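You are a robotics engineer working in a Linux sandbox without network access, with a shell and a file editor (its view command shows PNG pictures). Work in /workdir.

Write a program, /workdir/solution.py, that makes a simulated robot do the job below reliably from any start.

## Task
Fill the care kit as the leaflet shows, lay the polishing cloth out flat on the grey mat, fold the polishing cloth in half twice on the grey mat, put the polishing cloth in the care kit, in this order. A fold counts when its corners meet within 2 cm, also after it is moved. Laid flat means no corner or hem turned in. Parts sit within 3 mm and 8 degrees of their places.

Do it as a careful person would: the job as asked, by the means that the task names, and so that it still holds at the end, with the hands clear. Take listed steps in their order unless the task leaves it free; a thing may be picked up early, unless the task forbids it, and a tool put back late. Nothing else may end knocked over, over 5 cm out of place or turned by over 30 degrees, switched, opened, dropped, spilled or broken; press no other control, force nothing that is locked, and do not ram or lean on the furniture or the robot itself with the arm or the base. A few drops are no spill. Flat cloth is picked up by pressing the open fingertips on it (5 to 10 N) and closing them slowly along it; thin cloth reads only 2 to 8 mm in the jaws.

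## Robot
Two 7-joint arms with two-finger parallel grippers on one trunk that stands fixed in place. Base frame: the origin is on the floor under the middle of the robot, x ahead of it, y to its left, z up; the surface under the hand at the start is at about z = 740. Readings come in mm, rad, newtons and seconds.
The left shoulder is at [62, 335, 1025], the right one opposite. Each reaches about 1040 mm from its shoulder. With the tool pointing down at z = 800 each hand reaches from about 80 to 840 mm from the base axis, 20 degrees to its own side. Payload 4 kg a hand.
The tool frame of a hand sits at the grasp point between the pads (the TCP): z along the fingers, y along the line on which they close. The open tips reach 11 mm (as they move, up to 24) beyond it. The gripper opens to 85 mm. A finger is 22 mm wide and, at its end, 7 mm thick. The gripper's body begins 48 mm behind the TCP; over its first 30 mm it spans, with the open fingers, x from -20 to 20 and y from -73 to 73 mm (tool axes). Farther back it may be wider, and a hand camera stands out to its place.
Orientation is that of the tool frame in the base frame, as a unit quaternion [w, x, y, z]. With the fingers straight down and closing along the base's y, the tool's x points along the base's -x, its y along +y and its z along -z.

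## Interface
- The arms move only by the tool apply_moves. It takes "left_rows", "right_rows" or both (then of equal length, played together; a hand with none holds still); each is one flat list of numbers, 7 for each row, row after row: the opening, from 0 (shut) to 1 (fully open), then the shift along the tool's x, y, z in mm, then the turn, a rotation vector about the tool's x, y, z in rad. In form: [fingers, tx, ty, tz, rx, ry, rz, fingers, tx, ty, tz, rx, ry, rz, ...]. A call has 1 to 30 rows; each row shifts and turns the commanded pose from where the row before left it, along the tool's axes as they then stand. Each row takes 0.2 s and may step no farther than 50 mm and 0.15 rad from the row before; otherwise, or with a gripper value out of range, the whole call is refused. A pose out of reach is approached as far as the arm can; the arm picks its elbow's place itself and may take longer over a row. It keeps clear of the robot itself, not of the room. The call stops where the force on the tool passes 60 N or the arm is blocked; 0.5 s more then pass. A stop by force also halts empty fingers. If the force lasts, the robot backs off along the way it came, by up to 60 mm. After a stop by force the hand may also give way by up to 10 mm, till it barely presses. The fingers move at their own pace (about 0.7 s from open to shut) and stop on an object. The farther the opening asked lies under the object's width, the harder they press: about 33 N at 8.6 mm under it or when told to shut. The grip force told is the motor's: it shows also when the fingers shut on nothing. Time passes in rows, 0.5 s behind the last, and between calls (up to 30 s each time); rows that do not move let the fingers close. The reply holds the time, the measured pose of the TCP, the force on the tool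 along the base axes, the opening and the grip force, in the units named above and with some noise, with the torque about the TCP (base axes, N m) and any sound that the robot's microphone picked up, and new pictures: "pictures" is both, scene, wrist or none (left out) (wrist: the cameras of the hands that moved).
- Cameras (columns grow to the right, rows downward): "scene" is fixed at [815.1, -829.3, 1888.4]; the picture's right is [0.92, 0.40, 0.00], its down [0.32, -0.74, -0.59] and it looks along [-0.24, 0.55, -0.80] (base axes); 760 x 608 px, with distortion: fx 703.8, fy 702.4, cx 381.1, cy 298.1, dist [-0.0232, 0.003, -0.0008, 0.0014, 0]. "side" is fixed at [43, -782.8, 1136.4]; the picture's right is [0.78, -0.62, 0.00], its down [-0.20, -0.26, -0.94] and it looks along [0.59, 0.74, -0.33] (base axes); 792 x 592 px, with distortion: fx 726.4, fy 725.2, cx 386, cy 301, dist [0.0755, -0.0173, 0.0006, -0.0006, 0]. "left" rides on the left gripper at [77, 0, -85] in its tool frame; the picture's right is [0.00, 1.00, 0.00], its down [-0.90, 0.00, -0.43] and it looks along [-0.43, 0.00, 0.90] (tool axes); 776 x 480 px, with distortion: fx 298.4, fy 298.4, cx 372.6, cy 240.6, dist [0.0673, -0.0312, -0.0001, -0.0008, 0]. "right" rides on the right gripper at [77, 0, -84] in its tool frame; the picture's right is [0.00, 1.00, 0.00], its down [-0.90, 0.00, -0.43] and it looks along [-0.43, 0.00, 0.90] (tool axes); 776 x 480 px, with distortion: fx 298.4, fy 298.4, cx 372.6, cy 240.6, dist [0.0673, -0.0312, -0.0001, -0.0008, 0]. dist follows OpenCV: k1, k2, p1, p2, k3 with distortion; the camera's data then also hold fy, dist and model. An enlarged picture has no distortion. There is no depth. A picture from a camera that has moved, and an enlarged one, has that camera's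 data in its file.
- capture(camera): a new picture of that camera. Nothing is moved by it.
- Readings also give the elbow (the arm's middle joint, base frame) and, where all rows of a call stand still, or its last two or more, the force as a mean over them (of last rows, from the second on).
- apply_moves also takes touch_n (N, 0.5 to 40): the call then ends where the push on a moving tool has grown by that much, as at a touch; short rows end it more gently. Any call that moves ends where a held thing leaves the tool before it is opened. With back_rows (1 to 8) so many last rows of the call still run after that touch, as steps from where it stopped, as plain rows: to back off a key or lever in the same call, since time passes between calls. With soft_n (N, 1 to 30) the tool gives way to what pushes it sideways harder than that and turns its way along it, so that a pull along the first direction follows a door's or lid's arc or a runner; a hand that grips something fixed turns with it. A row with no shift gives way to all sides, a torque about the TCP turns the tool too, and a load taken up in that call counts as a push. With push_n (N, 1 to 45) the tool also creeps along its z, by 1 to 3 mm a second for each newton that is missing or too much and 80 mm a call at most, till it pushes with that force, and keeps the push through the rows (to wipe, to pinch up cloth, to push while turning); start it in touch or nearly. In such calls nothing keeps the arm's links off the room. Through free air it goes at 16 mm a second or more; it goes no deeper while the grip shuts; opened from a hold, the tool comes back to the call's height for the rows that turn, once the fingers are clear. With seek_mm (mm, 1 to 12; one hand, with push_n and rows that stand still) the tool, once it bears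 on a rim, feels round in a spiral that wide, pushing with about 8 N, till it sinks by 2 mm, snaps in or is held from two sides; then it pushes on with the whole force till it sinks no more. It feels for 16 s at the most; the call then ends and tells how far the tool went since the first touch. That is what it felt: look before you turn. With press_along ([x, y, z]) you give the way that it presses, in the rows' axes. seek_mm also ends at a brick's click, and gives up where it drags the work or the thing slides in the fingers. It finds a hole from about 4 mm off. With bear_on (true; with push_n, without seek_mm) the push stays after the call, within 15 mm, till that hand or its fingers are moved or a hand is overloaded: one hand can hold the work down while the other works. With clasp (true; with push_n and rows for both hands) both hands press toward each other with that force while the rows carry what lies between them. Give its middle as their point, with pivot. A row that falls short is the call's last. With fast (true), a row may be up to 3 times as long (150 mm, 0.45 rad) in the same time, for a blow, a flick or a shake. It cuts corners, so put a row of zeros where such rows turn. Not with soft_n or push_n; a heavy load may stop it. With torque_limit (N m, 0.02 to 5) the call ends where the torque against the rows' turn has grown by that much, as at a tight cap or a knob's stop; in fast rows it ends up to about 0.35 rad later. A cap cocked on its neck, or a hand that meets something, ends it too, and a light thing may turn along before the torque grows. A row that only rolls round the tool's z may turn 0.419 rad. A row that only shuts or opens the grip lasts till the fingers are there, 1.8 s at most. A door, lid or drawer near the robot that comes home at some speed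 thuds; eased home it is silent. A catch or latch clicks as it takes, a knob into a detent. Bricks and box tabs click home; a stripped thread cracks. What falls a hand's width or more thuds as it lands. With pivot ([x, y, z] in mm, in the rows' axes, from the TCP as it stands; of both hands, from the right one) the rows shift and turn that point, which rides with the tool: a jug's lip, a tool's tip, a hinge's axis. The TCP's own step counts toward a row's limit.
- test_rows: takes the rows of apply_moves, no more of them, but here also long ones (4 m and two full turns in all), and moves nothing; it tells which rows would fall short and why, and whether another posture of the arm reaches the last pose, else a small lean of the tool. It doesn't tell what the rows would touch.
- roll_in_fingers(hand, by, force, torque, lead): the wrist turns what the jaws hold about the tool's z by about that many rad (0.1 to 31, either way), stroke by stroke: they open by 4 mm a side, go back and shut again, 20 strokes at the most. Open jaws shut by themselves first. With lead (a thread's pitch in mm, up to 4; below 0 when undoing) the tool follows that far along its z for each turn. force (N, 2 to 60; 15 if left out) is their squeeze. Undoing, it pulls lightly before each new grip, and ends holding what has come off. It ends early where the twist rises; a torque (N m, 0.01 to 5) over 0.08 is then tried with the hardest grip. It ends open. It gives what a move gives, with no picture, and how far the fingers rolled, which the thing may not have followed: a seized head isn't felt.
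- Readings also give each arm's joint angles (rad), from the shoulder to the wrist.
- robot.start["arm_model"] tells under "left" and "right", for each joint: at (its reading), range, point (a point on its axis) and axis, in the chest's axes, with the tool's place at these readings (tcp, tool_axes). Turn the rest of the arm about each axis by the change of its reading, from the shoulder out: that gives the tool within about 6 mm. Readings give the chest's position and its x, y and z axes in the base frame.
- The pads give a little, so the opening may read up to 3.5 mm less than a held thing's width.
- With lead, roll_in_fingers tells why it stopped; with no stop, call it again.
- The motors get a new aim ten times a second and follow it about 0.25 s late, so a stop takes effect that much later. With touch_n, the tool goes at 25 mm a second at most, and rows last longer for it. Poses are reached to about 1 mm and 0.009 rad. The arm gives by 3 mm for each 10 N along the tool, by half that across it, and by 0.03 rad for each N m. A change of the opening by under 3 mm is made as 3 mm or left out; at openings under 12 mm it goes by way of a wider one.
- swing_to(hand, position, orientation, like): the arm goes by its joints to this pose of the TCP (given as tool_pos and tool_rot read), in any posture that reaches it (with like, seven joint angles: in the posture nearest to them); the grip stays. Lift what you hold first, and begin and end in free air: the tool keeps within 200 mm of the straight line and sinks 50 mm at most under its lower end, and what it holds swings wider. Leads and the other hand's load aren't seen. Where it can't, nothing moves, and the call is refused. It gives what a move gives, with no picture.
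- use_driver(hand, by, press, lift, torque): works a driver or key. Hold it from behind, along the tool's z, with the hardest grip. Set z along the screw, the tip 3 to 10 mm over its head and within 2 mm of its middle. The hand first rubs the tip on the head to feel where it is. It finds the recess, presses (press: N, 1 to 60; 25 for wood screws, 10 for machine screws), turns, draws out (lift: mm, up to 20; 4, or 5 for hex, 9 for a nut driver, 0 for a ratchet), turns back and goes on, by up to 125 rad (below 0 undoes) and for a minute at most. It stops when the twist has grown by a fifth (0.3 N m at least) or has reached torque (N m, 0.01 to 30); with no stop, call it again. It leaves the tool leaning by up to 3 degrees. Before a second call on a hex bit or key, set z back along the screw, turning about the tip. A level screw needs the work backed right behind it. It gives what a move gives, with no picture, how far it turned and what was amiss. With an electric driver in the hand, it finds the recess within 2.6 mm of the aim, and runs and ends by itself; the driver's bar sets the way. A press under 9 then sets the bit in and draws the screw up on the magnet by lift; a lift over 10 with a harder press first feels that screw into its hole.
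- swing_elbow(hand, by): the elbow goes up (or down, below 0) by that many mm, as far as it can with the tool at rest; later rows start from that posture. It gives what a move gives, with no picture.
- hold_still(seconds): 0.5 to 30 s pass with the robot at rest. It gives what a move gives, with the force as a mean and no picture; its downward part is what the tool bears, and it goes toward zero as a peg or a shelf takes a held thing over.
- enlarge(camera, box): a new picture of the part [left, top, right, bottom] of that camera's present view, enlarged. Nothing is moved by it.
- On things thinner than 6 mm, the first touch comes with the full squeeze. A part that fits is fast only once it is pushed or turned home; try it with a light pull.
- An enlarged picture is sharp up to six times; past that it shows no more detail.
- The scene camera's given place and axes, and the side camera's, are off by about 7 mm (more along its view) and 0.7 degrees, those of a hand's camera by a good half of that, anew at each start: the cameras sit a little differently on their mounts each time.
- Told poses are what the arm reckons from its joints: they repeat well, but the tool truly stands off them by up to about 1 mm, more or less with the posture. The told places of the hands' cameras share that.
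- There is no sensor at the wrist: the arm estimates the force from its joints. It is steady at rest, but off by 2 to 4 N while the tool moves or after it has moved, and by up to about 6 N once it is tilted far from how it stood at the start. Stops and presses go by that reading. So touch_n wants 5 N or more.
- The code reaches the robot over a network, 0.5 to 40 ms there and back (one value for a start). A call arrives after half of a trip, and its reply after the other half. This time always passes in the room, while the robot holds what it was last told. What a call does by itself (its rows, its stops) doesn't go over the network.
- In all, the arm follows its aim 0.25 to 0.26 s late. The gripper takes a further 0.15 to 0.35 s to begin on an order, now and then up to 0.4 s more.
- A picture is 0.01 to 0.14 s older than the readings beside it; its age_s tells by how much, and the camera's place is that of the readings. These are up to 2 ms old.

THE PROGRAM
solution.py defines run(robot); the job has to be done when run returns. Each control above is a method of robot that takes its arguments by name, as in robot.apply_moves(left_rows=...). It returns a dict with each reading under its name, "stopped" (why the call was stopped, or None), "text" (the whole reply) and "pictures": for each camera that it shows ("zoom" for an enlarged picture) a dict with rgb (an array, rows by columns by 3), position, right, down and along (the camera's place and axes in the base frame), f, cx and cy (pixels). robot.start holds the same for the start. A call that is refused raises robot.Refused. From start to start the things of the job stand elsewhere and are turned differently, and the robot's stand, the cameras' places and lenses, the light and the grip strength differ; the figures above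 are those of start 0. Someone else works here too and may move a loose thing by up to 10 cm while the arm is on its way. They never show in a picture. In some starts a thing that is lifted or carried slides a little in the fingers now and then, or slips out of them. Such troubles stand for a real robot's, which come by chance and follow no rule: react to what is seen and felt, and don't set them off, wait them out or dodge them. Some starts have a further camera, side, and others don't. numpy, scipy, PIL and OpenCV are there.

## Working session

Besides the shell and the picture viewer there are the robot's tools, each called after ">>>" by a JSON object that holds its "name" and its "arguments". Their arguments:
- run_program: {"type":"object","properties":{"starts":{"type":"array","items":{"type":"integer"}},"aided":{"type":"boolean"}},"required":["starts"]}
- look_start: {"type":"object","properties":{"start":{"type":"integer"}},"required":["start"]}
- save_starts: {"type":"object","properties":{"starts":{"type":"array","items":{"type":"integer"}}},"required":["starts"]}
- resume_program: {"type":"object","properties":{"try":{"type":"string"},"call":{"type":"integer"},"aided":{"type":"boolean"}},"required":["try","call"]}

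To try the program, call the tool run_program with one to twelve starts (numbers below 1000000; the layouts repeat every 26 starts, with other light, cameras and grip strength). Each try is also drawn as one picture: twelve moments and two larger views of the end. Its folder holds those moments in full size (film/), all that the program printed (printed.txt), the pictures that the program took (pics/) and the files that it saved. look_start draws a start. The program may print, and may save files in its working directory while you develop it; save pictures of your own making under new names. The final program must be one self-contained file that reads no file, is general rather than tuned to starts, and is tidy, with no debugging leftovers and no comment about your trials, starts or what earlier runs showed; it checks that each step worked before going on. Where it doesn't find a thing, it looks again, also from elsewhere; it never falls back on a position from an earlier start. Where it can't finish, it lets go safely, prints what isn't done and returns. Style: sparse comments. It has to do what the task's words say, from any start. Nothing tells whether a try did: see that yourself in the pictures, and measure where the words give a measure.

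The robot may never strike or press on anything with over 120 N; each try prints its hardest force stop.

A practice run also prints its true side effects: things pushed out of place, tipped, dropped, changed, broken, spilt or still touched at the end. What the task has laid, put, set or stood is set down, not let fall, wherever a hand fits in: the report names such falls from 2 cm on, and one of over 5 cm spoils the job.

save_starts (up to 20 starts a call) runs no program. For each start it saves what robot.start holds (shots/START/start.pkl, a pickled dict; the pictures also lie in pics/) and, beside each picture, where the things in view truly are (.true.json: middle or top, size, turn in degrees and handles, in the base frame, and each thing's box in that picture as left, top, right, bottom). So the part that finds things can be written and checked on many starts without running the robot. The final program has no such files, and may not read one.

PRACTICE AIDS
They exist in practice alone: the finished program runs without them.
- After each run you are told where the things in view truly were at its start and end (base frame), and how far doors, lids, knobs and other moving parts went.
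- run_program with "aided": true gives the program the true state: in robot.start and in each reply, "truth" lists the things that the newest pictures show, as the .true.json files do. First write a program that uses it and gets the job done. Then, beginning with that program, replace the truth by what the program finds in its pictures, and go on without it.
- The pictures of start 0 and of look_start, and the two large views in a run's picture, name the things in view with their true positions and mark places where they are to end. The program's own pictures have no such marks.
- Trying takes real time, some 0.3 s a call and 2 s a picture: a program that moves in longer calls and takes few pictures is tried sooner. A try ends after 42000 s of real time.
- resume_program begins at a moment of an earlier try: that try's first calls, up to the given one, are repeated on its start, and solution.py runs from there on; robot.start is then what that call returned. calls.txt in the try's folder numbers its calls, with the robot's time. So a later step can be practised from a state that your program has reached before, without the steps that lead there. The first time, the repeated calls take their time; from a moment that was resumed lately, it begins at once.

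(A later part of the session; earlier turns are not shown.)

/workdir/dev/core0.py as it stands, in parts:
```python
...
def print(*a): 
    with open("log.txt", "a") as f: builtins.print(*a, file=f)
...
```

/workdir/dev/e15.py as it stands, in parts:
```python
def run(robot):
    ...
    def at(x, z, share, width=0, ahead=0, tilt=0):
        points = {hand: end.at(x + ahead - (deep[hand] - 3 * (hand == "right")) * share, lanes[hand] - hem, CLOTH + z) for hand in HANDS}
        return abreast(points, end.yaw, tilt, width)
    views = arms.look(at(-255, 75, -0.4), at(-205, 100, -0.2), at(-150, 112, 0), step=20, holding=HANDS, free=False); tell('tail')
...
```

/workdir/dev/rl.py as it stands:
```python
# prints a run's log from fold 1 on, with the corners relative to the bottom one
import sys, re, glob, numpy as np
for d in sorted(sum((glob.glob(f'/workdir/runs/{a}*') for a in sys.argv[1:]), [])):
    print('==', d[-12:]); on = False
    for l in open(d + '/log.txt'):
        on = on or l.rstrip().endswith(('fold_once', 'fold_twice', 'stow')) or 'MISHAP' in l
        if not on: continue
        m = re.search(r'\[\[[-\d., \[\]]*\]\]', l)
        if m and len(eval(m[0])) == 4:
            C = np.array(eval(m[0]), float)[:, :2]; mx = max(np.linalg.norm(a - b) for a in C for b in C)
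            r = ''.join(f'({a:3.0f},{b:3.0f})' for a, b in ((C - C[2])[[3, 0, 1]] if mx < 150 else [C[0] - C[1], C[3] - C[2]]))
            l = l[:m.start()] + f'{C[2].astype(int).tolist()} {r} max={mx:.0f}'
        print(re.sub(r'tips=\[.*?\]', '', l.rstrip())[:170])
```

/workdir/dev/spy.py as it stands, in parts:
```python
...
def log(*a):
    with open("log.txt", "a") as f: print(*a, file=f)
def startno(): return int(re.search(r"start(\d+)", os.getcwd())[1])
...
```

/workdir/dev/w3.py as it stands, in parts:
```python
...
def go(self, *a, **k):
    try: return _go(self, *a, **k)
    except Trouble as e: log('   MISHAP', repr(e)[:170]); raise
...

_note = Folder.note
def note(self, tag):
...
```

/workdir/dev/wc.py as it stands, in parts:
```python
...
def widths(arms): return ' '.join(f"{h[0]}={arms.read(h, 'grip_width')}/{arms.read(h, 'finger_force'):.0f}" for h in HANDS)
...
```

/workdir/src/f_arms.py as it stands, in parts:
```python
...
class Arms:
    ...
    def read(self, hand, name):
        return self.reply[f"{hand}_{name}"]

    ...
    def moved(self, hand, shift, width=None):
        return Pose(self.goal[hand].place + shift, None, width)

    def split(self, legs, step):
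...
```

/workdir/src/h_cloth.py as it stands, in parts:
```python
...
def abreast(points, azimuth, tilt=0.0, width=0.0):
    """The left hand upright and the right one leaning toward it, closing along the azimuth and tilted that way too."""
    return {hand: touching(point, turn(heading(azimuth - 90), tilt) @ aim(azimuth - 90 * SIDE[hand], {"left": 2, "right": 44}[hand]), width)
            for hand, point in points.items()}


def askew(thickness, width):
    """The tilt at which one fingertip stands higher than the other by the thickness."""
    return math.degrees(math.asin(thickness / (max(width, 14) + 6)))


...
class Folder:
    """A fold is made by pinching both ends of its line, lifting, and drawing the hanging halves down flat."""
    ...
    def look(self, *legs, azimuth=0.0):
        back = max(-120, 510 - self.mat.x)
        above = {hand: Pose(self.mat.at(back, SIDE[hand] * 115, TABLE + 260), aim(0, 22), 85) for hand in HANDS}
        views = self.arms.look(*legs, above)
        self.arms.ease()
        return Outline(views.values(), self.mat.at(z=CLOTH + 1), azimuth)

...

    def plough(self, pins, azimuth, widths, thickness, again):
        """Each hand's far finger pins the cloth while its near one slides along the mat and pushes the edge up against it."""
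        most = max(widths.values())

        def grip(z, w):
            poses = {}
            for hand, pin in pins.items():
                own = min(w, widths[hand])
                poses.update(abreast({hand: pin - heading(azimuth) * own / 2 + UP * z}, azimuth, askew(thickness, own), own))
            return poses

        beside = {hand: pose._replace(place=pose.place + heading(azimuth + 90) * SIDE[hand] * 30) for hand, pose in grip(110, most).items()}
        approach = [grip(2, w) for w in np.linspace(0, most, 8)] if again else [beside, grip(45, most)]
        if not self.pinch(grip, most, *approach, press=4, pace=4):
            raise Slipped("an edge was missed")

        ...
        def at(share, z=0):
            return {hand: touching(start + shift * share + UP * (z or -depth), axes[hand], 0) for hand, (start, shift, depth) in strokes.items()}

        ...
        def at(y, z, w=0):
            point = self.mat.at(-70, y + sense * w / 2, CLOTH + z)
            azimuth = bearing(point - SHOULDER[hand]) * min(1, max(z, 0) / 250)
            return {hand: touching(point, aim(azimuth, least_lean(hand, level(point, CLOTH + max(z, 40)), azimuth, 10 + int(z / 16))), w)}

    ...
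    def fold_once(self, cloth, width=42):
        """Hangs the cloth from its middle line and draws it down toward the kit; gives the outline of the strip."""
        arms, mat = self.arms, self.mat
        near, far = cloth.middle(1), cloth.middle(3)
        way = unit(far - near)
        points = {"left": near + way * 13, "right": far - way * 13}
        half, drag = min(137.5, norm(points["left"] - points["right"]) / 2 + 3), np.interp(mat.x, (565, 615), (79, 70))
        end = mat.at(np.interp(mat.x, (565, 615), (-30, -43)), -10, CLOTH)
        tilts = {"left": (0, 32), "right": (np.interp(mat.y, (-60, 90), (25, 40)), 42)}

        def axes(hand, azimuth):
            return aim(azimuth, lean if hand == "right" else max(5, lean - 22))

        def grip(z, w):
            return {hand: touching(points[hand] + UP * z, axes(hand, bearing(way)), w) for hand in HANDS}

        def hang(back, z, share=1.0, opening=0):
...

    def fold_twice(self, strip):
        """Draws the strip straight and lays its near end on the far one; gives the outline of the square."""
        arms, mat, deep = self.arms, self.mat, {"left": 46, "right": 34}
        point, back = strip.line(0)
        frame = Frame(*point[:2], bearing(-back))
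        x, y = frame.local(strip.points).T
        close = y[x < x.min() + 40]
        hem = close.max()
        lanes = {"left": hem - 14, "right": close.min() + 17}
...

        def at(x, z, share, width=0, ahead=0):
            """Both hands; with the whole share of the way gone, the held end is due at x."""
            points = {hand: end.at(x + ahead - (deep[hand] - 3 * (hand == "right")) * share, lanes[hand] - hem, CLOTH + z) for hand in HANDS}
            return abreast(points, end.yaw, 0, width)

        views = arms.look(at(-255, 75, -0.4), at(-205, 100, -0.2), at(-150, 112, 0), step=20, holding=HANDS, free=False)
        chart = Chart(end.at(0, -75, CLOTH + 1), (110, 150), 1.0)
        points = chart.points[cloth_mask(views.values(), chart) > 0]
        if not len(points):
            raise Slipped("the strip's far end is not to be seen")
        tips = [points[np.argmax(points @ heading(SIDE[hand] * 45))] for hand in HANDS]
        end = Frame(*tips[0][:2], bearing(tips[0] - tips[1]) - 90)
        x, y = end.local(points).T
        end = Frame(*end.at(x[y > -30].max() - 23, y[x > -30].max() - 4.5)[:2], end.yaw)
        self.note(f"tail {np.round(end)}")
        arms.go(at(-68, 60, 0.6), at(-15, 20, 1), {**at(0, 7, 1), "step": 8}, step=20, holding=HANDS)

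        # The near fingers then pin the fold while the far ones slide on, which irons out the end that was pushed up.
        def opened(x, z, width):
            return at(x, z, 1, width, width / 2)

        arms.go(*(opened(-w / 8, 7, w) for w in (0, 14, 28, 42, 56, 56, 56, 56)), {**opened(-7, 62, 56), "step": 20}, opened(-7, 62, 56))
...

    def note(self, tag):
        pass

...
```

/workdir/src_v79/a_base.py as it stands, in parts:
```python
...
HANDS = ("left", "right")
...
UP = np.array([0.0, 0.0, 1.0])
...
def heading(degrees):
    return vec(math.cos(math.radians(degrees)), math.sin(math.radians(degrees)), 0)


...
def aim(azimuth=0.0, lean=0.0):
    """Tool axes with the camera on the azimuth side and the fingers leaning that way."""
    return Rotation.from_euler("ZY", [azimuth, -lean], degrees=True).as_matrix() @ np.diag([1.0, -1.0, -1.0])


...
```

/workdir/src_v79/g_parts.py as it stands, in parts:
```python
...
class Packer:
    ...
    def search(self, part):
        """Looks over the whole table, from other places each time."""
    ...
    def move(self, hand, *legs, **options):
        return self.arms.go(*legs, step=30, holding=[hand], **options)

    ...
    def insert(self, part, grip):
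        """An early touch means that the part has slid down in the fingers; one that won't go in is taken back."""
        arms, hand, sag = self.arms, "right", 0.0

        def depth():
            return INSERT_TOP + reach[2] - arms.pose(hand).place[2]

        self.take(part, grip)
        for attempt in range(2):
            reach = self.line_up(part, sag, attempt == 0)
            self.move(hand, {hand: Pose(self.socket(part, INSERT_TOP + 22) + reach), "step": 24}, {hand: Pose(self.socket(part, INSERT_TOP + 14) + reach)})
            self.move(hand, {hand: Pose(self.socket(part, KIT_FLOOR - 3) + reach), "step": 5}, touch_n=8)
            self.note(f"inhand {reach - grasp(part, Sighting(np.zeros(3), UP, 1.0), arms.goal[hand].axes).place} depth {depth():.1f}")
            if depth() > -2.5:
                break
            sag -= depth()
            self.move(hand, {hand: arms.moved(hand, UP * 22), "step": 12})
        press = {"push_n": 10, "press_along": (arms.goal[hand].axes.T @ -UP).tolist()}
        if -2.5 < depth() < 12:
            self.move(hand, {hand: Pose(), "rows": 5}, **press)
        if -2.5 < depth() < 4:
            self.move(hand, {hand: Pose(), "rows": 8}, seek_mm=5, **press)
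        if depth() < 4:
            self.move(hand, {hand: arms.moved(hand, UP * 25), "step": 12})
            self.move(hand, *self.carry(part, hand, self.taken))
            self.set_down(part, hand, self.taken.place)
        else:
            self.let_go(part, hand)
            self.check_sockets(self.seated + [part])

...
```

```bash
cd /workdir; cut -c1-330 runs/086*/log.txt | sed 's/the arm would meet the other arm/MEET/g; s/short by //g'
```

```text
565 -60 lean 10 (22, 32, 42, 0) ['every row is in reach']
565 -60 lean 10 (22, 32, 42, 20) ['every row is in reach']
565 -60 lean 10 (14, 32, 42, 0) ['every row is in reach']
565 -60 lean 10 (14, 32, 42, 20) ['every row is in reach']
565 -60 lean 10 (8, 32, 42, 0) ['every row is in reach']
565 -60 lean 10 (8, 32, 42, 20) ['every row is in reach']
565 -60 lean 10 (0, 32, 42, 20) ['every row is in reach']
565 -60 lean 10 (14, 24, 42, 20) ['every row is in reach']
565 -60 lean 10 (8, 24, 42, 20) ['every row is in reach']
565 -10 lean 10 (22, 32, 42, 0) ['every row is in reach']
565 -10 lean 10 (22, 32, 42, 20) ['every row is in reach']
565 -10 lean 10 (14, 32, 42, 0) ['every row is in reach']
565 -10 lean 10 (14, 32, 42, 20) ['every row is in reach']
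565 -10 lean 10 (8, 32, 42, 0) ['every row is in reach']
565 -10 lean 10 (8, 32, 42, 20) ['every row is in reach']
565 -10 lean 10 (0, 32, 42, 20) ['every row is in reach']
565 -10 lean 10 (14, 24, 42, 20) ['every row is in reach']
565 -10 lean 10 (8, 24, 42, 20) ['every row is in reach']
565 90 lean 18 (22, 32, 42, 0) ['every row is in reach']
565 90 lean 18 (22, 32, 42, 20) ['every row is in reach']
565 90 lean 18 (14, 32, 42, 0) ['every row is in reach']
565 90 lean 18 (14, 32, 42, 20) ['every row is in reach']
565 90 lean 18 (8, 32, 42, 0) ['every row is in reach']
565 90 lean 18 (8, 32, 42, 20) ['every row is in reach']
565 90 lean 18 (0, 32, 42, 20) ['every row is in reach']
565 90 lean 18 (14, 24, 42, 20) ['every row is in reach']
565 90 lean 18 (8, 24, 42, 20) ['every row is in reach']
615 -60 lean 10 (22, 32, 42, 0) ['every row is in reach']
615 -60 lean 10 (22, 32, 42, 20) ['every row is in reach']
615 -60 lean 10 (14, 32, 42, 0) ['every row is in reach']
615 -60 lean 10 (14, 32, 42, 20) ['every row is in reach']
615 -60 lean 10 (8, 32, 42, 0) ['every row is in reach']
615 -60 lean 10 (8, 32, 42, 20) ['every row is in reach']
615 -60 lean 10 (0, 32, 42, 20) ['every row is in reach']
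615 -60 lean 10 (14, 24, 42, 20) ['every row is in reach']
615 -60 lean 10 (8, 24, 42, 20) ['every row is in reach']
615 -10 lean 14 (22, 32, 42, 0) ['every row is in reach']
615 -10 lean 14 (22, 32, 42, 20) ['every row is in reach']
615 -10 lean 14 (14, 32, 42, 0) ['every row is in reach']
615 -10 lean 14 (14, 32, 42, 20) ['every row is in reach']
615 -10 lean 14 (8, 32, 42, 0) ['every row is in reach']
615 -10 lean 14 (8, 32, 42, 20) ['every row is in reach']
615 -10 lean 14 (0, 32, 42, 20) ['every row is in reach']
615 -10 lean 14 (14, 24, 42, 20) ['every row is in reach']
615 -10 lean 14 (8, 24, 42, 20) ['every row is in reach']
615 40 lean 20 (22, 32, 42, 0) ['every row is in reach']
615 40 lean 20 (22, 32, 42, 20) ['every row is in reach']
615 40 lean 20 (14, 32, 42, 0) ['every row is in reach']
615 40 lean 20 (14, 32, 42, 20) ['every row is in reach']
615 40 lean 20 (8, 32, 42, 0) ['every row is in reach']
615 40 lean 20 (8, 32, 42, 20) ['every row is in reach']
615 40 lean 20 (0, 32, 42, 20) ['every row is in reach']
615 40 lean 20 (14, 24, 42, 20) ['every row is in reach']
615 40 lean 20 (8, 24, 42, 20) ['every row is in reach']
665 -10 lean 24 (22, 32, 42, 0) ['every row is in reach']
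665 -10 lean 24 (22, 32, 42, 20) ['every row is in reach']
665 -10 lean 24 (14, 32, 42, 0) ['every row is in reach']
665 -10 lean 24 (14, 32, 42, 20) ['every row is in reach']
665 -10 lean 24 (8, 32, 42, 0) ['every row is in reach']
665 -10 lean 24 (8, 32, 42, 20) ['every row is in reach']
665 -10 lean 24 (0, 32, 42, 20) ['every row is in reach']
665 -10 lean 24 (14, 24, 42, 20) ['every row is in reach']
665 -10 lean 24 (8, 24, 42, 20) ['every row is in reach']
665 40 lean 28 (22, 32, 42, 0) ['every row is in reach']
665 40 lean 28 (22, 32, 42, 20) ['every row is in reach']
665 40 lean 28 (14, 32, 42, 0) ['every row is in reach']
665 40 lean 28 (14, 32, 42, 20) ['every row is in reach']
665 40 lean 28 (8, 32, 42, 0) ['every row is in reach']
665 40 lean 28 (8, 32, 42, 20) ['every row is in reach']
665 40 lean 28 (0, 32, 42, 20) ['every row is in reach']
665 40 lean 28 (14, 24, 42, 20) ['every row is in reach']
665 40 lean 28 (8, 24, 42, 20) ['every row is in reach']
665 90 lean 34 (22, 32, 42, 0) ['left hand would fall short: row 9, 10, 11 (row 9: MEET; 53.0 mm and 0.14 rad; another posture of the arm reaches the last pose)']
665 90 lean 34 (22, 32, 42, 20) ['left hand would fall short: row 9, 10, 11 (row 9: MEET; 56.0 mm and 0.157 rad; another posture of the arm reaches the last pose)']
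665 90 lean 34 (14, 32, 42, 0) ['left hand would fall short: row 9, 10, 11 (row 9: MEET; 47.0 mm and 0.122 rad; another posture of the arm reaches the last pose)']
665 90 lean 34 (14, 32, 42, 20) ['left hand would fall short: row 9, 10, 11 (row 9: MEET; 49.0 mm and 0.14 rad; another posture of the arm reaches the last pose)']
665 90 lean 34 (8, 32, 42, 0) ['every row is in reach']
665 90 lean 34 (8, 32, 42, 20) ['left hand would fall short: row 9 (row 9: MEET; 24.0 mm and 0.07 rad; another posture of the arm reaches the last pose)']
665 90 lean 34 (0, 32, 42, 20) ['every row is in reach']
665 90 lean 34 (14, 24, 42, 20) ['left hand would fall short: row 9, 10, 11 (row 9: MEET; 21.0 mm and 0.052 rad; another posture of the arm reaches the last pose)']
665 90 lean 34 (8, 24, 42, 20) ['left hand would fall short: row 9, 10, 11 (row 9: MEET; 11.0 mm and 0.017 rad; another posture of the arm reaches the last pose)']
715 -10 lean 32 (22, 32, 42, 0) ['every row is in reach']
715 -10 lean 32 (22, 32, 42, 20) ['left hand would fall short: row 9 (row 9: MEET; 13.0 mm and 0.035 rad; no clear posture reaches the last pose from here; it does with the tool turned by [0.471, -0.227, 0.07] rad about the base axes)']
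715 -10 lean 32 (14, 32, 42, 0) ['every row is in reach']
715 -10 lean 32 (14, 32, 42, 20) ['every row is in reach']
715 -10 lean 32 (8, 32, 42, 0) ['every row is in reach']
715 -10 lean 32 (8, 32, 42, 20) ['every row is in reach']
715 -10 lean 32 (0, 32, 42, 20) ['every row is in reach']
715 -10 lean 32 (14, 24, 42, 20) ['every row is in reach']
715 -10 lean 32 (8, 24, 42, 20) ['every row is in reach']
```

```bash
cd /workdir; python - <<'E'
import glob,re,collections
rows=[]
for f in sorted(glob.glob('runs/0[5-8]*/log.txt')):
    L=open(f).read().split('\n'); step=''
    for i,l in enumerate(L):
        m=re.search(r't=[\d.]+ (\w+)$',l)
        if m: step=m[1]
        m=re.match(r'\s+pinch (\d+) l=([\d.]+)/(\d+) r=([\d.]+)/(\d+)',l)
        if m and step in('spread','fold_once'):
            nxt=[]
            for k in L[i+1:i+9]:
                nxt.append(k)
                if ' see ' in k or 'MISHAP' in k: break
            t=' '.join(nxt)
            for h,w,g in (('left',m[2],m[3]),('right',m[4],m[5])):
                rows.append((step,float(w),int(g),f'the {h} hand lost' in t,f[5:17]))
for step in ('spread','fold_once'):
    for lo,hi in ((0,0.9),(0.9,1.7),(1.7,3),(3,4.5),(4.5,6.4),(6.4,20)):
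        for strong in (0,1):
            r=[x for x in rows if x[0]==step and lo<=x[1]<hi and (x[2]>18)==strong]
            if r: print(step,lo,hi,'strong' if strong else 'weak',len(r),'lost',sum(x[3] for x in r),[x[4] for x in r if x[3]][:8])
E
```

```text
spread 0 0.9 strong 1 lost 0 []
spread 0.9 1.7 weak 1 lost 0 []
spread 0.9 1.7 strong 8 lost 1 ['052_start394']
spread 1.7 3 weak 128 lost 1 ['052_start423']
spread 1.7 3 strong 76 lost 0 []
spread 3 4.5 weak 29 lost 0 []
spread 3 4.5 strong 3 lost 0 []
spread 4.5 6.4 weak 13 lost 1 ['071_start498']
spread 4.5 6.4 strong 3 lost 0 []
spread 6.4 20 weak 17 lost 2 ['079_start539', '081_start520']
spread 6.4 20 strong 8 lost 0 []
fold_once 1.7 3 weak 64 lost 0 []
fold_once 1.7 3 strong 60 lost 0 []
fold_once 3 4.5 weak 2 lost 0 []
fold_once 6.4 20 weak 4 lost 0 []
```

```bash
cd /workdir; cut -c1-220 runs/071_start496/log.txt | tail -32; cat src/d_part_sight.py
```

```text
  survey green at [605, 343, 740] err=[-0.2  0.3  0. ] tilt=0/0 s=0.56
  [10] saw blue at [522, 252, 740] err=[-0.9  1.3  0. ] tilt=0/0 s=0.70
[10] t=53.2 insert blue r az=52 lean=25 room=99
   took l=85.1/0 r=27.5/23 (array([522., 251., 776.]), 0)
    inhand [ 1.2  0.  -0. ] depth 14.9
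   seated blue True [0.3 0.2 3.7] 0.6 0.65 5 true [ 1.6 -1.8  0. ] 0
  [22] saw red at [658, 264, 740] err=[-2.1  1.3  0.5] tilt=0/0 s=0.70
[22] t=83.5 shift red l az=-7 lean=20 room=36
   took l=43.2/22 r=85.1/0 (array([660., 264., 755.]), 0)
    <26> stopped in row 4 (left hand): the force on the tool changed by as much as was asked; the commanded pose now lies on the row's line, as far along as the tool got
  [30] saw red at [542, 222, 740] err=[-1.4  0.6  0.5] tilt=0/0 s=0.74
[30] t=106.2 insert red r az=49 lean=25 room=99
   took l=85.1/0 r=43.5/23 (array([542., 221., 755.]), 0)
    inhand [ 0.8 -1.  -0. ] depth 14.2
   seated blue True [0.7 1.  2. ] 0.62 0.66 6 true [ 1.6 -1.2  0. ] 0
   seated red True [0.3 0.3 0.1] 0.73 0.73 5 true [ 0.7 -1.4 -0.5] 0
  [42] saw black at [742, 317, 740] err=[-1.3  0.6  0. ] tilt=0/0 s=0.65
[42] t=135.2 shift black l az=-2 lean=20 room=99
   took l=26.9/18 r=85.1/0 (array([743., 316., 757.]), 0)
    <46> stopped in row 4 (left hand): the force on the tool changed by as much as was asked; the commanded pose now lies on the row's line, as far along as the tool got
  [50] saw black at [539, 221, 740] err=[-0.6  1.3  0. ] tilt=0/0 s=0.69
[50] t=156.1 insert black r az=49 lean=25 room=99
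   took l=85.1/0 r=27.5/17 (array([539., 220., 757.]), 0)
    <55> stopped in row 6 (right hand): the force on the tool changed by as much as was asked; the commanded pose now lies on the row's line, as far along as the tool got
    inhand [ 1.3 -0.6  0. ] depth 1.6
    <57> the right tool went since the first touch: [3.1, -1.5, -7.2] stopped in row 8 (right hand): it sank and bears again, or is held from two sides; the commanded pose is now the measured one
   seated blue True [0.5 0.6 2.9] 0.61 0.67 7 true [ 1.5 -0.7  0. ] 0
   seated red True [-0.   0.   0.4] 0.73 0.74 4 true [ 0.8 -1.9 -0.5] 0
   seated black False [ 2.7  1.4 -2.2] 0.01 0.03 10 true [-1.9 -5.2  7. ] 27
  [64] saw black seen=False true=(array([ 763., -365.,  769.]), 27)
[64] t=200.7 search black
END 73 T [[545, 4], [524, -85], [785, -22], [710, 206]] open=0.44 top=772 max=345
# ---------------------------------------------------------------- seeing the parts

OWN, TRIM, ANY = 1, 2, 3        # a band shows the part's own colour, its trim, or either
SURE = 0.56                     # a match this good needs no further look

Part = namedtuple("Part", "name colour radius height grip bands")       # bands: from, to, lower and upper radius, kind
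Sighting = namedtuple("Sighting", "foot axis score")

PARTS = (Part("cleaner bottle", "blue", 14, 72, 30, ((0, 17, 14, 14, OWN), (17, 42, 14, 14, ANY), (42, 48, 14, 14, OWN),
                                                    (48, 52, 14, 10, OWN), (52, 72, 8, 8, TRIM))),
         Part("polish tin", "red", 22, 29, 21, ((0, 19.5, 21.5, 21.5, TRIM), (19.5, 29, 22, 22, OWN), (29, 29.1, 16, 16, ANY))),
         Part("black loupe", "black", 16, 34, 21, ((0, 12, 16, 16, OWN), (12, 26, 16, 13, OWN), (26, 30, 13.2, 13.2, TRIM),
                                                  (30, 34, 13, 13, OWN), (34, 34.1, 11, 11, ANY))),
         Part("link tube", "green", 9, 58, 30, ((0, 46, 8.7, 8.7, TRIM), (46, 58, 9, 9, OWN))))
LENS = Part("loupe's lens", "grey", 11, 34, 21, ((31, 31.1, 11, 11, OWN),))
RING = Part("loupe's ring", "gold", 13, 34, 21, ((26, 30, 13.2, 13.2, OWN), (30, 34, 13, 13, TRIM)))


def ramp(values, low, high):
    return np.clip((values - low) / (high - low), 0, 1).astype(np.float32)


def square(half):
    return np.ones((int(half) * 2 + 1,) * 2)


def edge_directions(image):
    """The gradients of all channels, with their angles doubled so that a step's sign does not matter."""
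    down, right = np.gradient(image, axis=(0, 1))
    return np.square(right + 1j * down).sum(2)


def evidence(view, part, near, kit=None):
    """Four layers: how much each pixel looks like the part's own colour and like its trim, and the edges' directions."""
    rgb = cv2.GaussianBlur(view.rgb, (0, 0), 0.7)
    grey = rgb[(rgb.min(2) > 0.72 * rgb.max(2)) & (rgb.max(2) > 70) & (rgb.max(2) < 245)]
    if len(grey):
        rgb = rgb / np.median(grey / grey.mean(1, keepdims=True), 0)
    (r, g, b), top = np.moveaxis(rgb, 2, 0), rgb.max(2) + 10
    scale = 1 / max(view.pixel_size(near), 0.25)
    if part.colour in ("black", "gold"):
        ground = np.minimum(cv2.morphologyEx(top, cv2.MORPH_CLOSE, square(24 * scale)), 0.68 * np.percentile(top, 90))
        own = ramp(1 - top / ground, 0.2, 0.45) * ramp(np.minimum(r - b, np.minimum(b - r + 0.42 * top, 2 * (r - g))) / top, -0.3, -0.2)
        for x, y, radius in SOCKETS if kit else ():
            cv2.fillConvexPoly(own, np.int32(view.project(kit.at(x, y, INSERT_TOP) + circle(24) * (radius + 2))), 0)
        yellow = ramp(yellowness(rgb), 0.1, 0.3) * ramp(top / np.percentile(top, 90), 0.3, 0.42)
        trim = (yellow - cv2.morphologyEx(yellow, cv2.MORPH_OPEN, square(5 * scale))) * cv2.dilate(own, square(4 * scale))
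        own, trim = (own, trim) if part.colour == "black" else (trim, 0 * own)
    else:
        own = {"blue": ramp(np.minimum(g - r - 0.35 * (b - r), 0.35 * (b - r)) / top, 0.02, 0.08),
               "red": ramp((r - g - 0.6 * abs(g - b)) / top, 0.1, 0.26), "green": ramp((g - np.maximum(r, b)) / top, 0.06, 0.24),
               "grey": ramp(np.log(np.minimum(top, b + 10)), 3.4, 5)}[part.colour]
        trim = ramp(np.log(rgb.min(2) + 10), 4.3, 5.3)
    edges = edge_directions(np.log(rgb + 10))
    edges /= abs(edges) + 0.001
    return np.float32(np.dstack([own, trim, edges.real, edges.imag]) * view.clear[..., None])


def mark_height(part):
    bands = [band for band in part.bands if band[4] == OWN]
    return (bands[0][0] + bands[-1][1]) / 2


def sink(part, axis):
    """How far the part reaches below the middle of its foot."""
    return part.radius * math.hypot(*axis[:2]) - min(0, part.height * axis[2])


class Matcher:
    """Scores poses of a part near a point by drawing it into patches of the views; weights: own colour, trim, outline."""

    CELL, HALF = 0.7, 128

    def __init__(self, part, views, maps, point, weights, border=5):
        self.part, self.weights, self.margin, self.patches = part, weights, square(border / self.CELL), []
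        for view, layers in zip(views, maps):
            if view.pixel_size(point) > 0 and view.sample(view.clear, point[None, None])[0, 0] > 0.99:
                zoom = view.pixel_size(point) / self.CELL
                offset = self.HALF - view.project(point) * zoom
                cut = [cv2.warpAffine(image, np.c_[np.eye(2) * zoom, offset], (2 * self.HALF,) * 2) for image in (layers, view.clear)]
                self.patches.append((view, zoom, offset, *cut))
        self.count = max(len(self.patches), min(len(views), 2))

    def templates(self, foot, axis):
        """For each patch: its view, zoom and layers, and the weights that the pose gives them in a box."""
        side = unit(np.cross(axis, vec(0.6, 0.7, 0.39)))
        ring, bands = circle(24) @ np.array([side, np.cross(axis, side), axis]), np.array(self.part.bands)
        rings = foot + bands[:, :2, None, None] * axis + bands[:, 2:4, None, None] * ring
        for view, zoom, offset, layers, clear in self.patches:
            pixels = np.clip(view.project(rings) * zoom + offset, 10, 2 * self.HALF - 11)
            low, high = np.int32(pixels.min((0, 1, 2))) - 9, np.int32(pixels.max((0, 1, 2))) + 10
            box = np.s_[low[1]:high[1], low[0]:high[0]]
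            drawn, along = np.zeros(clear[box].shape, np.uint8), (view.pose()[0] - foot) @ axis
            for i in np.argsort(-abs(bands[:, 0] - along) - abs(bands[:, 1] - along) + 1e-3 * bands[:, 0] * np.sign(along - bands[:, 0])):
                cv2.fillConvexPoly(drawn, cv2.convexHull(np.int32((pixels[i] - low) * 16).reshape(-1, 2)), int(bands[i, 4]), cv2.LINE_4, 4)
            regions = [[region * clear[box] for region in (drawn == kind, cv2.dilate(drawn & kind, self.margin) > drawn & kind)] for kind in (OWN, TRIM)]
            contrasts = [inside / (inside.sum() + 40) - around / (around.sum() + 40) for inside, around in regions]
            rim = edge_directions(cv2.GaussianBlur(np.float32(drawn > 0), (0, 0), 1)[..., None]) * clear[box]
            rim /= abs(rim).sum() + 1e-3
            yield view, zoom, layers, box, np.dstack([*contrasts, rim.real, rim.imag]) * np.float32(self.weights)[[0, 1, 2, 2]]

    def score(self, foot, axis):
        return sum(np.vdot(layers[box], weights) for _, _, layers, box, weights in self.templates(foot, axis)) / self.count

    def scan(self, mark, axis):
        """The best place near the mark for the part with that axis, on the table or a little above it."""
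        foot = level(mark - axis * mark_height(self.part), TABLE + sink(self.part, axis))
        shifts = np.moveaxis(np.mgrid[-26:27:2.0, -26:27:2.0, 0:22:7.0], 0, -1).reshape(1, -1, 3)
        middle, scores = foot + axis * self.part.height / 2, -0.002 * shifts[..., 2]
        for view, zoom, layers, box, weights in self.templates(foot, axis):
            uv = np.float32((view.project(middle + shifts) - view.project(middle)) * zoom + (box[1].start, box[0].start))
            scores += cv2.remap(cv2.matchTemplate(layers, weights, cv2.TM_CCORR), uv, None, cv2.INTER_LINEAR) / self.count
        return Sighting(foot + shifts[0, scores.argmax()], axis, scores.max())

    def fit(self, foot, axis, freedom=3):
        """Refines the coloured middle's x and y, then z, then the axis; a part rests on or above the table."""
        mark = foot + axis * mark_height(self.part)

        def pose(x):
            x = np.pad(x, (0, 6 - freedom))
            way = Rotation.from_rotvec(x[3:] / 20).apply(axis)
            foot = mark + x[:3] - way * mark_height(self.part)
            return foot + UP * max(0, TABLE + sink(self.part, way) - foot[2]), way

        def cost(x):
            foot, way = pose(x)
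            return 0.002 * (foot[2] - sink(self.part, way) - TABLE) - self.score(foot, way)

        fit = minimize(cost, np.zeros(freedom), method="Nelder-Mead", options={
            "initial_simplex": np.eye(freedom + 1, freedom) * 3 - 0.5, "xatol": 0.15, "fatol": 0.003, "maxfev": 40 * freedom})
        return Sighting(*pose(fit.x), -fit.fun)


def candidates(part, views, maps, centre, half, count=5):
    """Points in the room at which two views show a patch of the part's colour, or one view does just over the table."""
    chart, best, heights = Chart(level(centre), half, 3.0), 0, 0
    sizes = [max(view.pixel_size(level(centre, TABLE)), 0.5) for view in views]
    patches = [cv2.erode(cv2.dilate(layers[..., 0], square(11 / size)), square(8 / size)) * (0.4 + 0.6 * cv2.dilate(layers[..., 1], square(24 / size)))
               for layers, size in zip(maps, sizes)]
    for z in TABLE + np.arange(10, 70, 10):
        second, first = np.sort([view.sample(image, chart.points + UP * z) for view, image in zip(views, patches)], 0)[-2:]
        patch = second + first * 3 / (z - TABLE)
        score = cv2.GaussianBlur(patch, (0, 0), part.radius / 4.5) - cv2.GaussianBlur(patch, (0, 0), part.radius / 1.8)
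        heights, best = np.where(score > best, z, heights), np.maximum(score, best)
    rows, cols = np.nonzero((best == ndimage.maximum_filter(best, 13)) & (best > 0.03))
    order = np.argsort(-best[rows, cols])[:count]
    return [chart.place(row, col) + UP * heights[row, col] for row, col in zip(rows[order], cols[order])]


def locate(part, views, centre, half, kit):
    """Where and how the part stands or lies, or None."""
    maps = [evidence(view, part, level(centre, TABLE + 20), kit) for view in views]
    best = Sighting(None, None, 0.0)
    for mark in candidates(part, views, maps, centre, half):
        matcher = Matcher(part, views, maps, mark, (0.4, 0.25, 0.35) if part.colour == "black" else (0.55, 0.1, 0.35))
        guesses = sorted((matcher.scan(mark, axis) for axis in (UP, -UP, *circle(18))), key=lambda guess: -guess.score)
        fits = [matcher.fit(guess.foot, guess.axis, 3 if guess.axis[2] else 6) for guess in guesses[:3] if guess.score > 0.85 * guesses[0].score > 0.15]
        fits += [matcher.fit(fit.foot, fit.axis, 6) for fit in fits if fit.axis[2] == 1 and (fit.score < SURE or fit.foot[2] > TABLE + 3)]
        best = max([best, *fits], key=lambda seen: seen.score)
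        if best.score > SURE:
            break
    return best if best.score > 0.36 else None


def telltale(part, for_black):
    """What shows of a part among dark fingers or sockets: all above the insert, but of the black loupe only a bright detail."""
    depth = INSERT_TOP - KIT_FLOOR
    bands = [(max(band[0], depth), *band[1:]) for band in part.bands if band[1] > depth]
    return for_black if part.colour == "black" else part._replace(bands=bands)


def foot_in_hand(part, view, foot, ahead):
    """Where the held part's foot is, near where it is due."""
    model = telltale(part, LENS)
    rise = UP * mark_height(model)
    matcher = Matcher(model, [view], [evidence(view, model, foot + rise)], foot + rise, (0.85, 0, 0), 2)
    start = max((foot + ahead * shift for shift in range(-12, 13)), key=lambda place: matcher.score(place, UP))
    return matcher.fit(start, UP, 2).foot


def is_seated(part, views, foot):
    """The part stands upright in the socket whose floor is at the foot."""
    model = telltale(part, RING)
    mark = foot + UP * mark_height(model)
    matcher = Matcher(model, views, [evidence(view, model, mark) for view in views], mark, (0.85, 0, 0), 2)
    found = matcher.fit(foot, UP)
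    free = matcher.fit(found.foot, UP, 6)
    is_seated.last = found.foot - foot, round(found.score, 2), round(free.score, 2), round(math.degrees(math.acos(min(1, free.axis[2]))))
    wedged = model is not RING and free.score > found.score + 0.06 and free.axis[2] < 0.98
    return (found.score > (0.1 if model is RING else 0.4) and not wedged
            and norm(level(found.foot - foot)) < 5 and abs(found.foot[2] - foot[2]) < 6)
```

```bash
cd /workdir; cp -r src src_v81; python - <<'E'
import re
p='src/g_parts.py'; s=open(p).read()
s=s.replace('''        press = {"push_n": 10, "press_along": (arms.goal[hand].axes.T @ -UP).tolist()}
''','''        press, first = {"push_n": 10, "press_along": (arms.goal[hand].axes.T @ -UP).tolist()}, depth()
''')
s=s.replace('''        if depth() < 4:
            self.move(hand, {hand: arms.moved(hand, UP * 25), "step": 12})''','''        if depth() < 4 or first + 3 < depth() < 11.5:
            self.move(hand, {hand: arms.moved(hand, UP * 25), "step": 12})''')
s=s.replace("one that won't go in is taken back.","one that won't go all the way in is taken back.")
open(p,'w').write(s)
p='src/h_cloth.py'; s=open(p).read()
s=s.replace('''return aim(azimuth, lean if hand == "right" else max(5, lean - 22))''','''return aim(azimuth, lean - 5 * (hand == "left"))''')
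s=s.replace('''tilts = {"left": (0, 32),''','''tilts = {"left": (0, 30),''')
s=s.replace('''    def plough(self, pins, azimuth, widths, thickness, again):''','''    def plough(self, pins, azimuth, widths, thickness, again, give=4):''')
s=s.replace('''                poses.update(abreast({hand: pin - heading(azimuth) * own / 2 + UP * z}, azimuth, askew(thickness, own), own))''',
'''                ahead = give * min(1, (widths[hand] - own) / 12) - own / 2
                poses.update(abreast({hand: pin + heading(azimuth) * ahead + UP * z}, azimuth, askew(thickness, own), own))''')
s=s.replace("    def fold_twice(self, strip):","    def fold_twice(self, strip, dx=0, dy=2, lift=1.0, z=2):")
s=s.replace("def at(x, z, share, width=0, ahead=0):","def at(x, z, share, width=0, ahead=0, tilt=0.0):").replace("return abreast(points, end.yaw, 0, width)","return abreast(points, end.yaw, tilt, width)")
s=s.replace("x[y > -30].max() - 23, y[x > -30].max() - 4.5)","x[y > -30].max() + dx, y[x > -30].max() + dy)")
a=s.index("        def opened(x, z, width):"); b=s.index("    def note(self, tag):")
s=s[:a]+'''        def opened(x, z, width, lift=0.0):
            return at(x, z, 1, width, width / 2, askew(lift, width))

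        self.note("down")
        arms.go(*(opened(-w / 8, 7, w) for w in (0, 14, 28, 42, 56, 56, 56, 56)), {**opened(-7, 62, 56), "step": 20}, opened(-7, 62, 56))
        self.note("open")
        arms.go(*[{**opened(-30, 62, 14, lift), "rows": 3}] * 2, opened(-30, 22, 14, lift), {**opened(-30, z, 14, lift), "step": 8},
                *(opened(-30, z, w, lift) for w in (*range(14, 86, 6), 85, 85, 85)))
        self.note("ironed")
        return self.look({**opened(-30, 25, 85), "step": 10}, opened(-30, 90, 85), azimuth=end.yaw)

'''+s[b:]
open(p,'w').write(s)
E
cat > dev/w7.py <<'E'
PATIENCE = 620
VARIANTS = [dict(lift=1.0, z=2), dict(lift=0.0, z=4.5), dict(lift=1.5, z=0)]
_fold_twice = Folder.fold_twice
def fold_twice(self, strip):
    V = VARIANTS[startno() % 3]; log('   ', V); return _fold_twice(self, strip, **V)
Folder.fold_twice = fold_twice
_note2 = Folder.note
def note(self, tag):
    if tag in ('down', 'open', 'ironed'): self.arms.robot.enlarge(camera='right', box=[170, 0, 620, 400])
    _note2(self, tag)
    if tag in ('ironed',): log('      F', [self.arms.read(h, 'contact_force') for h in HANDS])
Folder.note = note
E
python - <<'E'
s=open('/workdir/dev/w3.py').read()
a=s.index("_note = Folder.note")
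open('/workdir/dev/w3.py','w').write(s[:a])
s=open('/workdir/dev/rl.py').read()
s=s.replace("C = np.array(eval(m[0]), float)[:, :2];","Z = np.array(eval(m[0]), float); C = Z[:, :2];").replace("max={mx:.0f}'","max={mx:.0f}' + (f' z={(Z[[3, 0, 1], 2] - Z[2, 2]).astype(int).tolist()}' if Z.shape[1] == 3 and mx < 150 else '')")
open('/workdir/dev/rl.py','w').write(s)
E
dev/mk.sh dev/w3.py dev/w7.py | grep -v "unused\|CELL\|HALF\|CORNER_"; cat dev/t8.py | head -40; OMP_NUM_THREADS=1 timeout 200 python dev/t8.py | tail -15
```

```text
# dry run with made-up outlines: catches plain bugs and reach trouble
import sys,os; sys.path.insert(0,'/workdir/dev')
from fake import Fake
from truth import start
import inspect
os.makedirs('/tmp/start0',exist_ok=True); os.chdir('/tmp/start0'); open('log.txt','w')
exec(''.join(open('/workdir/src/'+f).read() for f in sorted(os.listdir('/workdir/src')) if f[0]<'i'))
SHAPE=[None]
def cloth_mask(views,chart):
    fr,hx,hy=SHAPE[0]; x,y=np.moveaxis(fr.local(chart.points),-1,0); return np.uint8((abs(x)<hx)&(abs(y)<hy))
class F(Fake):
    def apply_moves(s,**k):
        for h in HANDS:
            rows=k.get(h+'_rows')
            if not rows: continue
            p=np.array(s.r[h+'_tool_pos']); q=s.r[h+'_tool_rot']; A=Rotation.from_quat([*q[1:],q[0]]); L=[]
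            for w in np.reshape(rows,(-1,7)):
                p=p+A.apply(w[1:4]); A=A*Rotation.from_rotvec(w[4:]); L.append(stretch(h,Pose(p,A.as_matrix())))
            if max(L)>712 or min(L)<280: print('   reach',h,int(min(L)),int(max(L)),[f.function for f in inspect.stack()[2:5]])
        k.pop('pictures',None); return Fake.apply_moves(s,**k)
Arms.look=lambda self,*legs,free=True,**o:(self.go(*legs,**o),{h:None for h in HANDS})[1]
Arms.ease=lambda self:None
track_kit=lambda v,k,e:k
def rec(f,mx,my):
    look=f.look; shapes=[(Frame(mx-70,my,0),60,130),(Frame(mx-70,my+60,0),40,190),(Frame(mx-70,my+110,0),40,200),(Frame(mx-130,my,45),150,150)]
    def fake(*a,**k):
        if shapes: SHAPE[0]=shapes.pop(0)
        return look(*a,**k)
    SHAPE[0]=(Frame(*f.kit.at(-160)[:2],0),74,74); c=look(); f.look=fake
    try: f.shake_out(c)
    except Trouble as e: print('   rec',repr(e),len(shapes))
    f.look=look
Arms.holds=lambda s,h:True
for mx in (565,615,665,715):
  for my in (-60,-10,40,90):
    print(mx,my); rb=F(start(0)); arms=Arms(rb); mat=Frame(mx,my,0); kit=Frame(mx+92,my-322,0); f=Folder(arms,mat,kit)
    for h in HANDS: arms.swing(h,Pose(vec(520,SIDE[h]*230,1000),aim(0,28)))
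    SHAPE[0]=(Frame(mx,my,0),135,140); cloth=f.look(); f.flatten(cloth); f.look(); f.tug(cloth,1); f.look(); f.tug(cloth,-1); [f.brush(cloth,k) for k in range(4)]; rec(f,mx,my)
    for sg in (1,-1):
        Outline.breadth=lambda s,t,sg=sg: 70-np.sign(t.place[1]-s.centre[1])*sg
  t 356.7 True True True
715 40
   next 1 -50
   next -1 52
    lean 38
   tow 36 [(-186, 291, 63), (-174, 244, 77), (-163, 197, 86), (-152, 151, 92), (-141, 104, 96), (-139, 56, 94), (-137, 8, 93), (-150, -35, 86), (-179, -74, 75), (-179, -74, 75)]
  t 356.9 True True True
715 90
   next 1 -50
   next -1 -30
    lean 44
   reach right 702 713 ['fold_once', '<module>']
   reach right 560 712 ['fold_once', '<module>']
   tow 36 [(-186, 291, 63), (-174, 244, 77), (-163, 197, 86), (-152, 151, 92), (-141, 104, 96), (-139, 56, 94), (-137, 8, 93), (-150, -35, 86), (-179, -74, 75), (-179, -74, 75)]
  t 355.3 True True True
```

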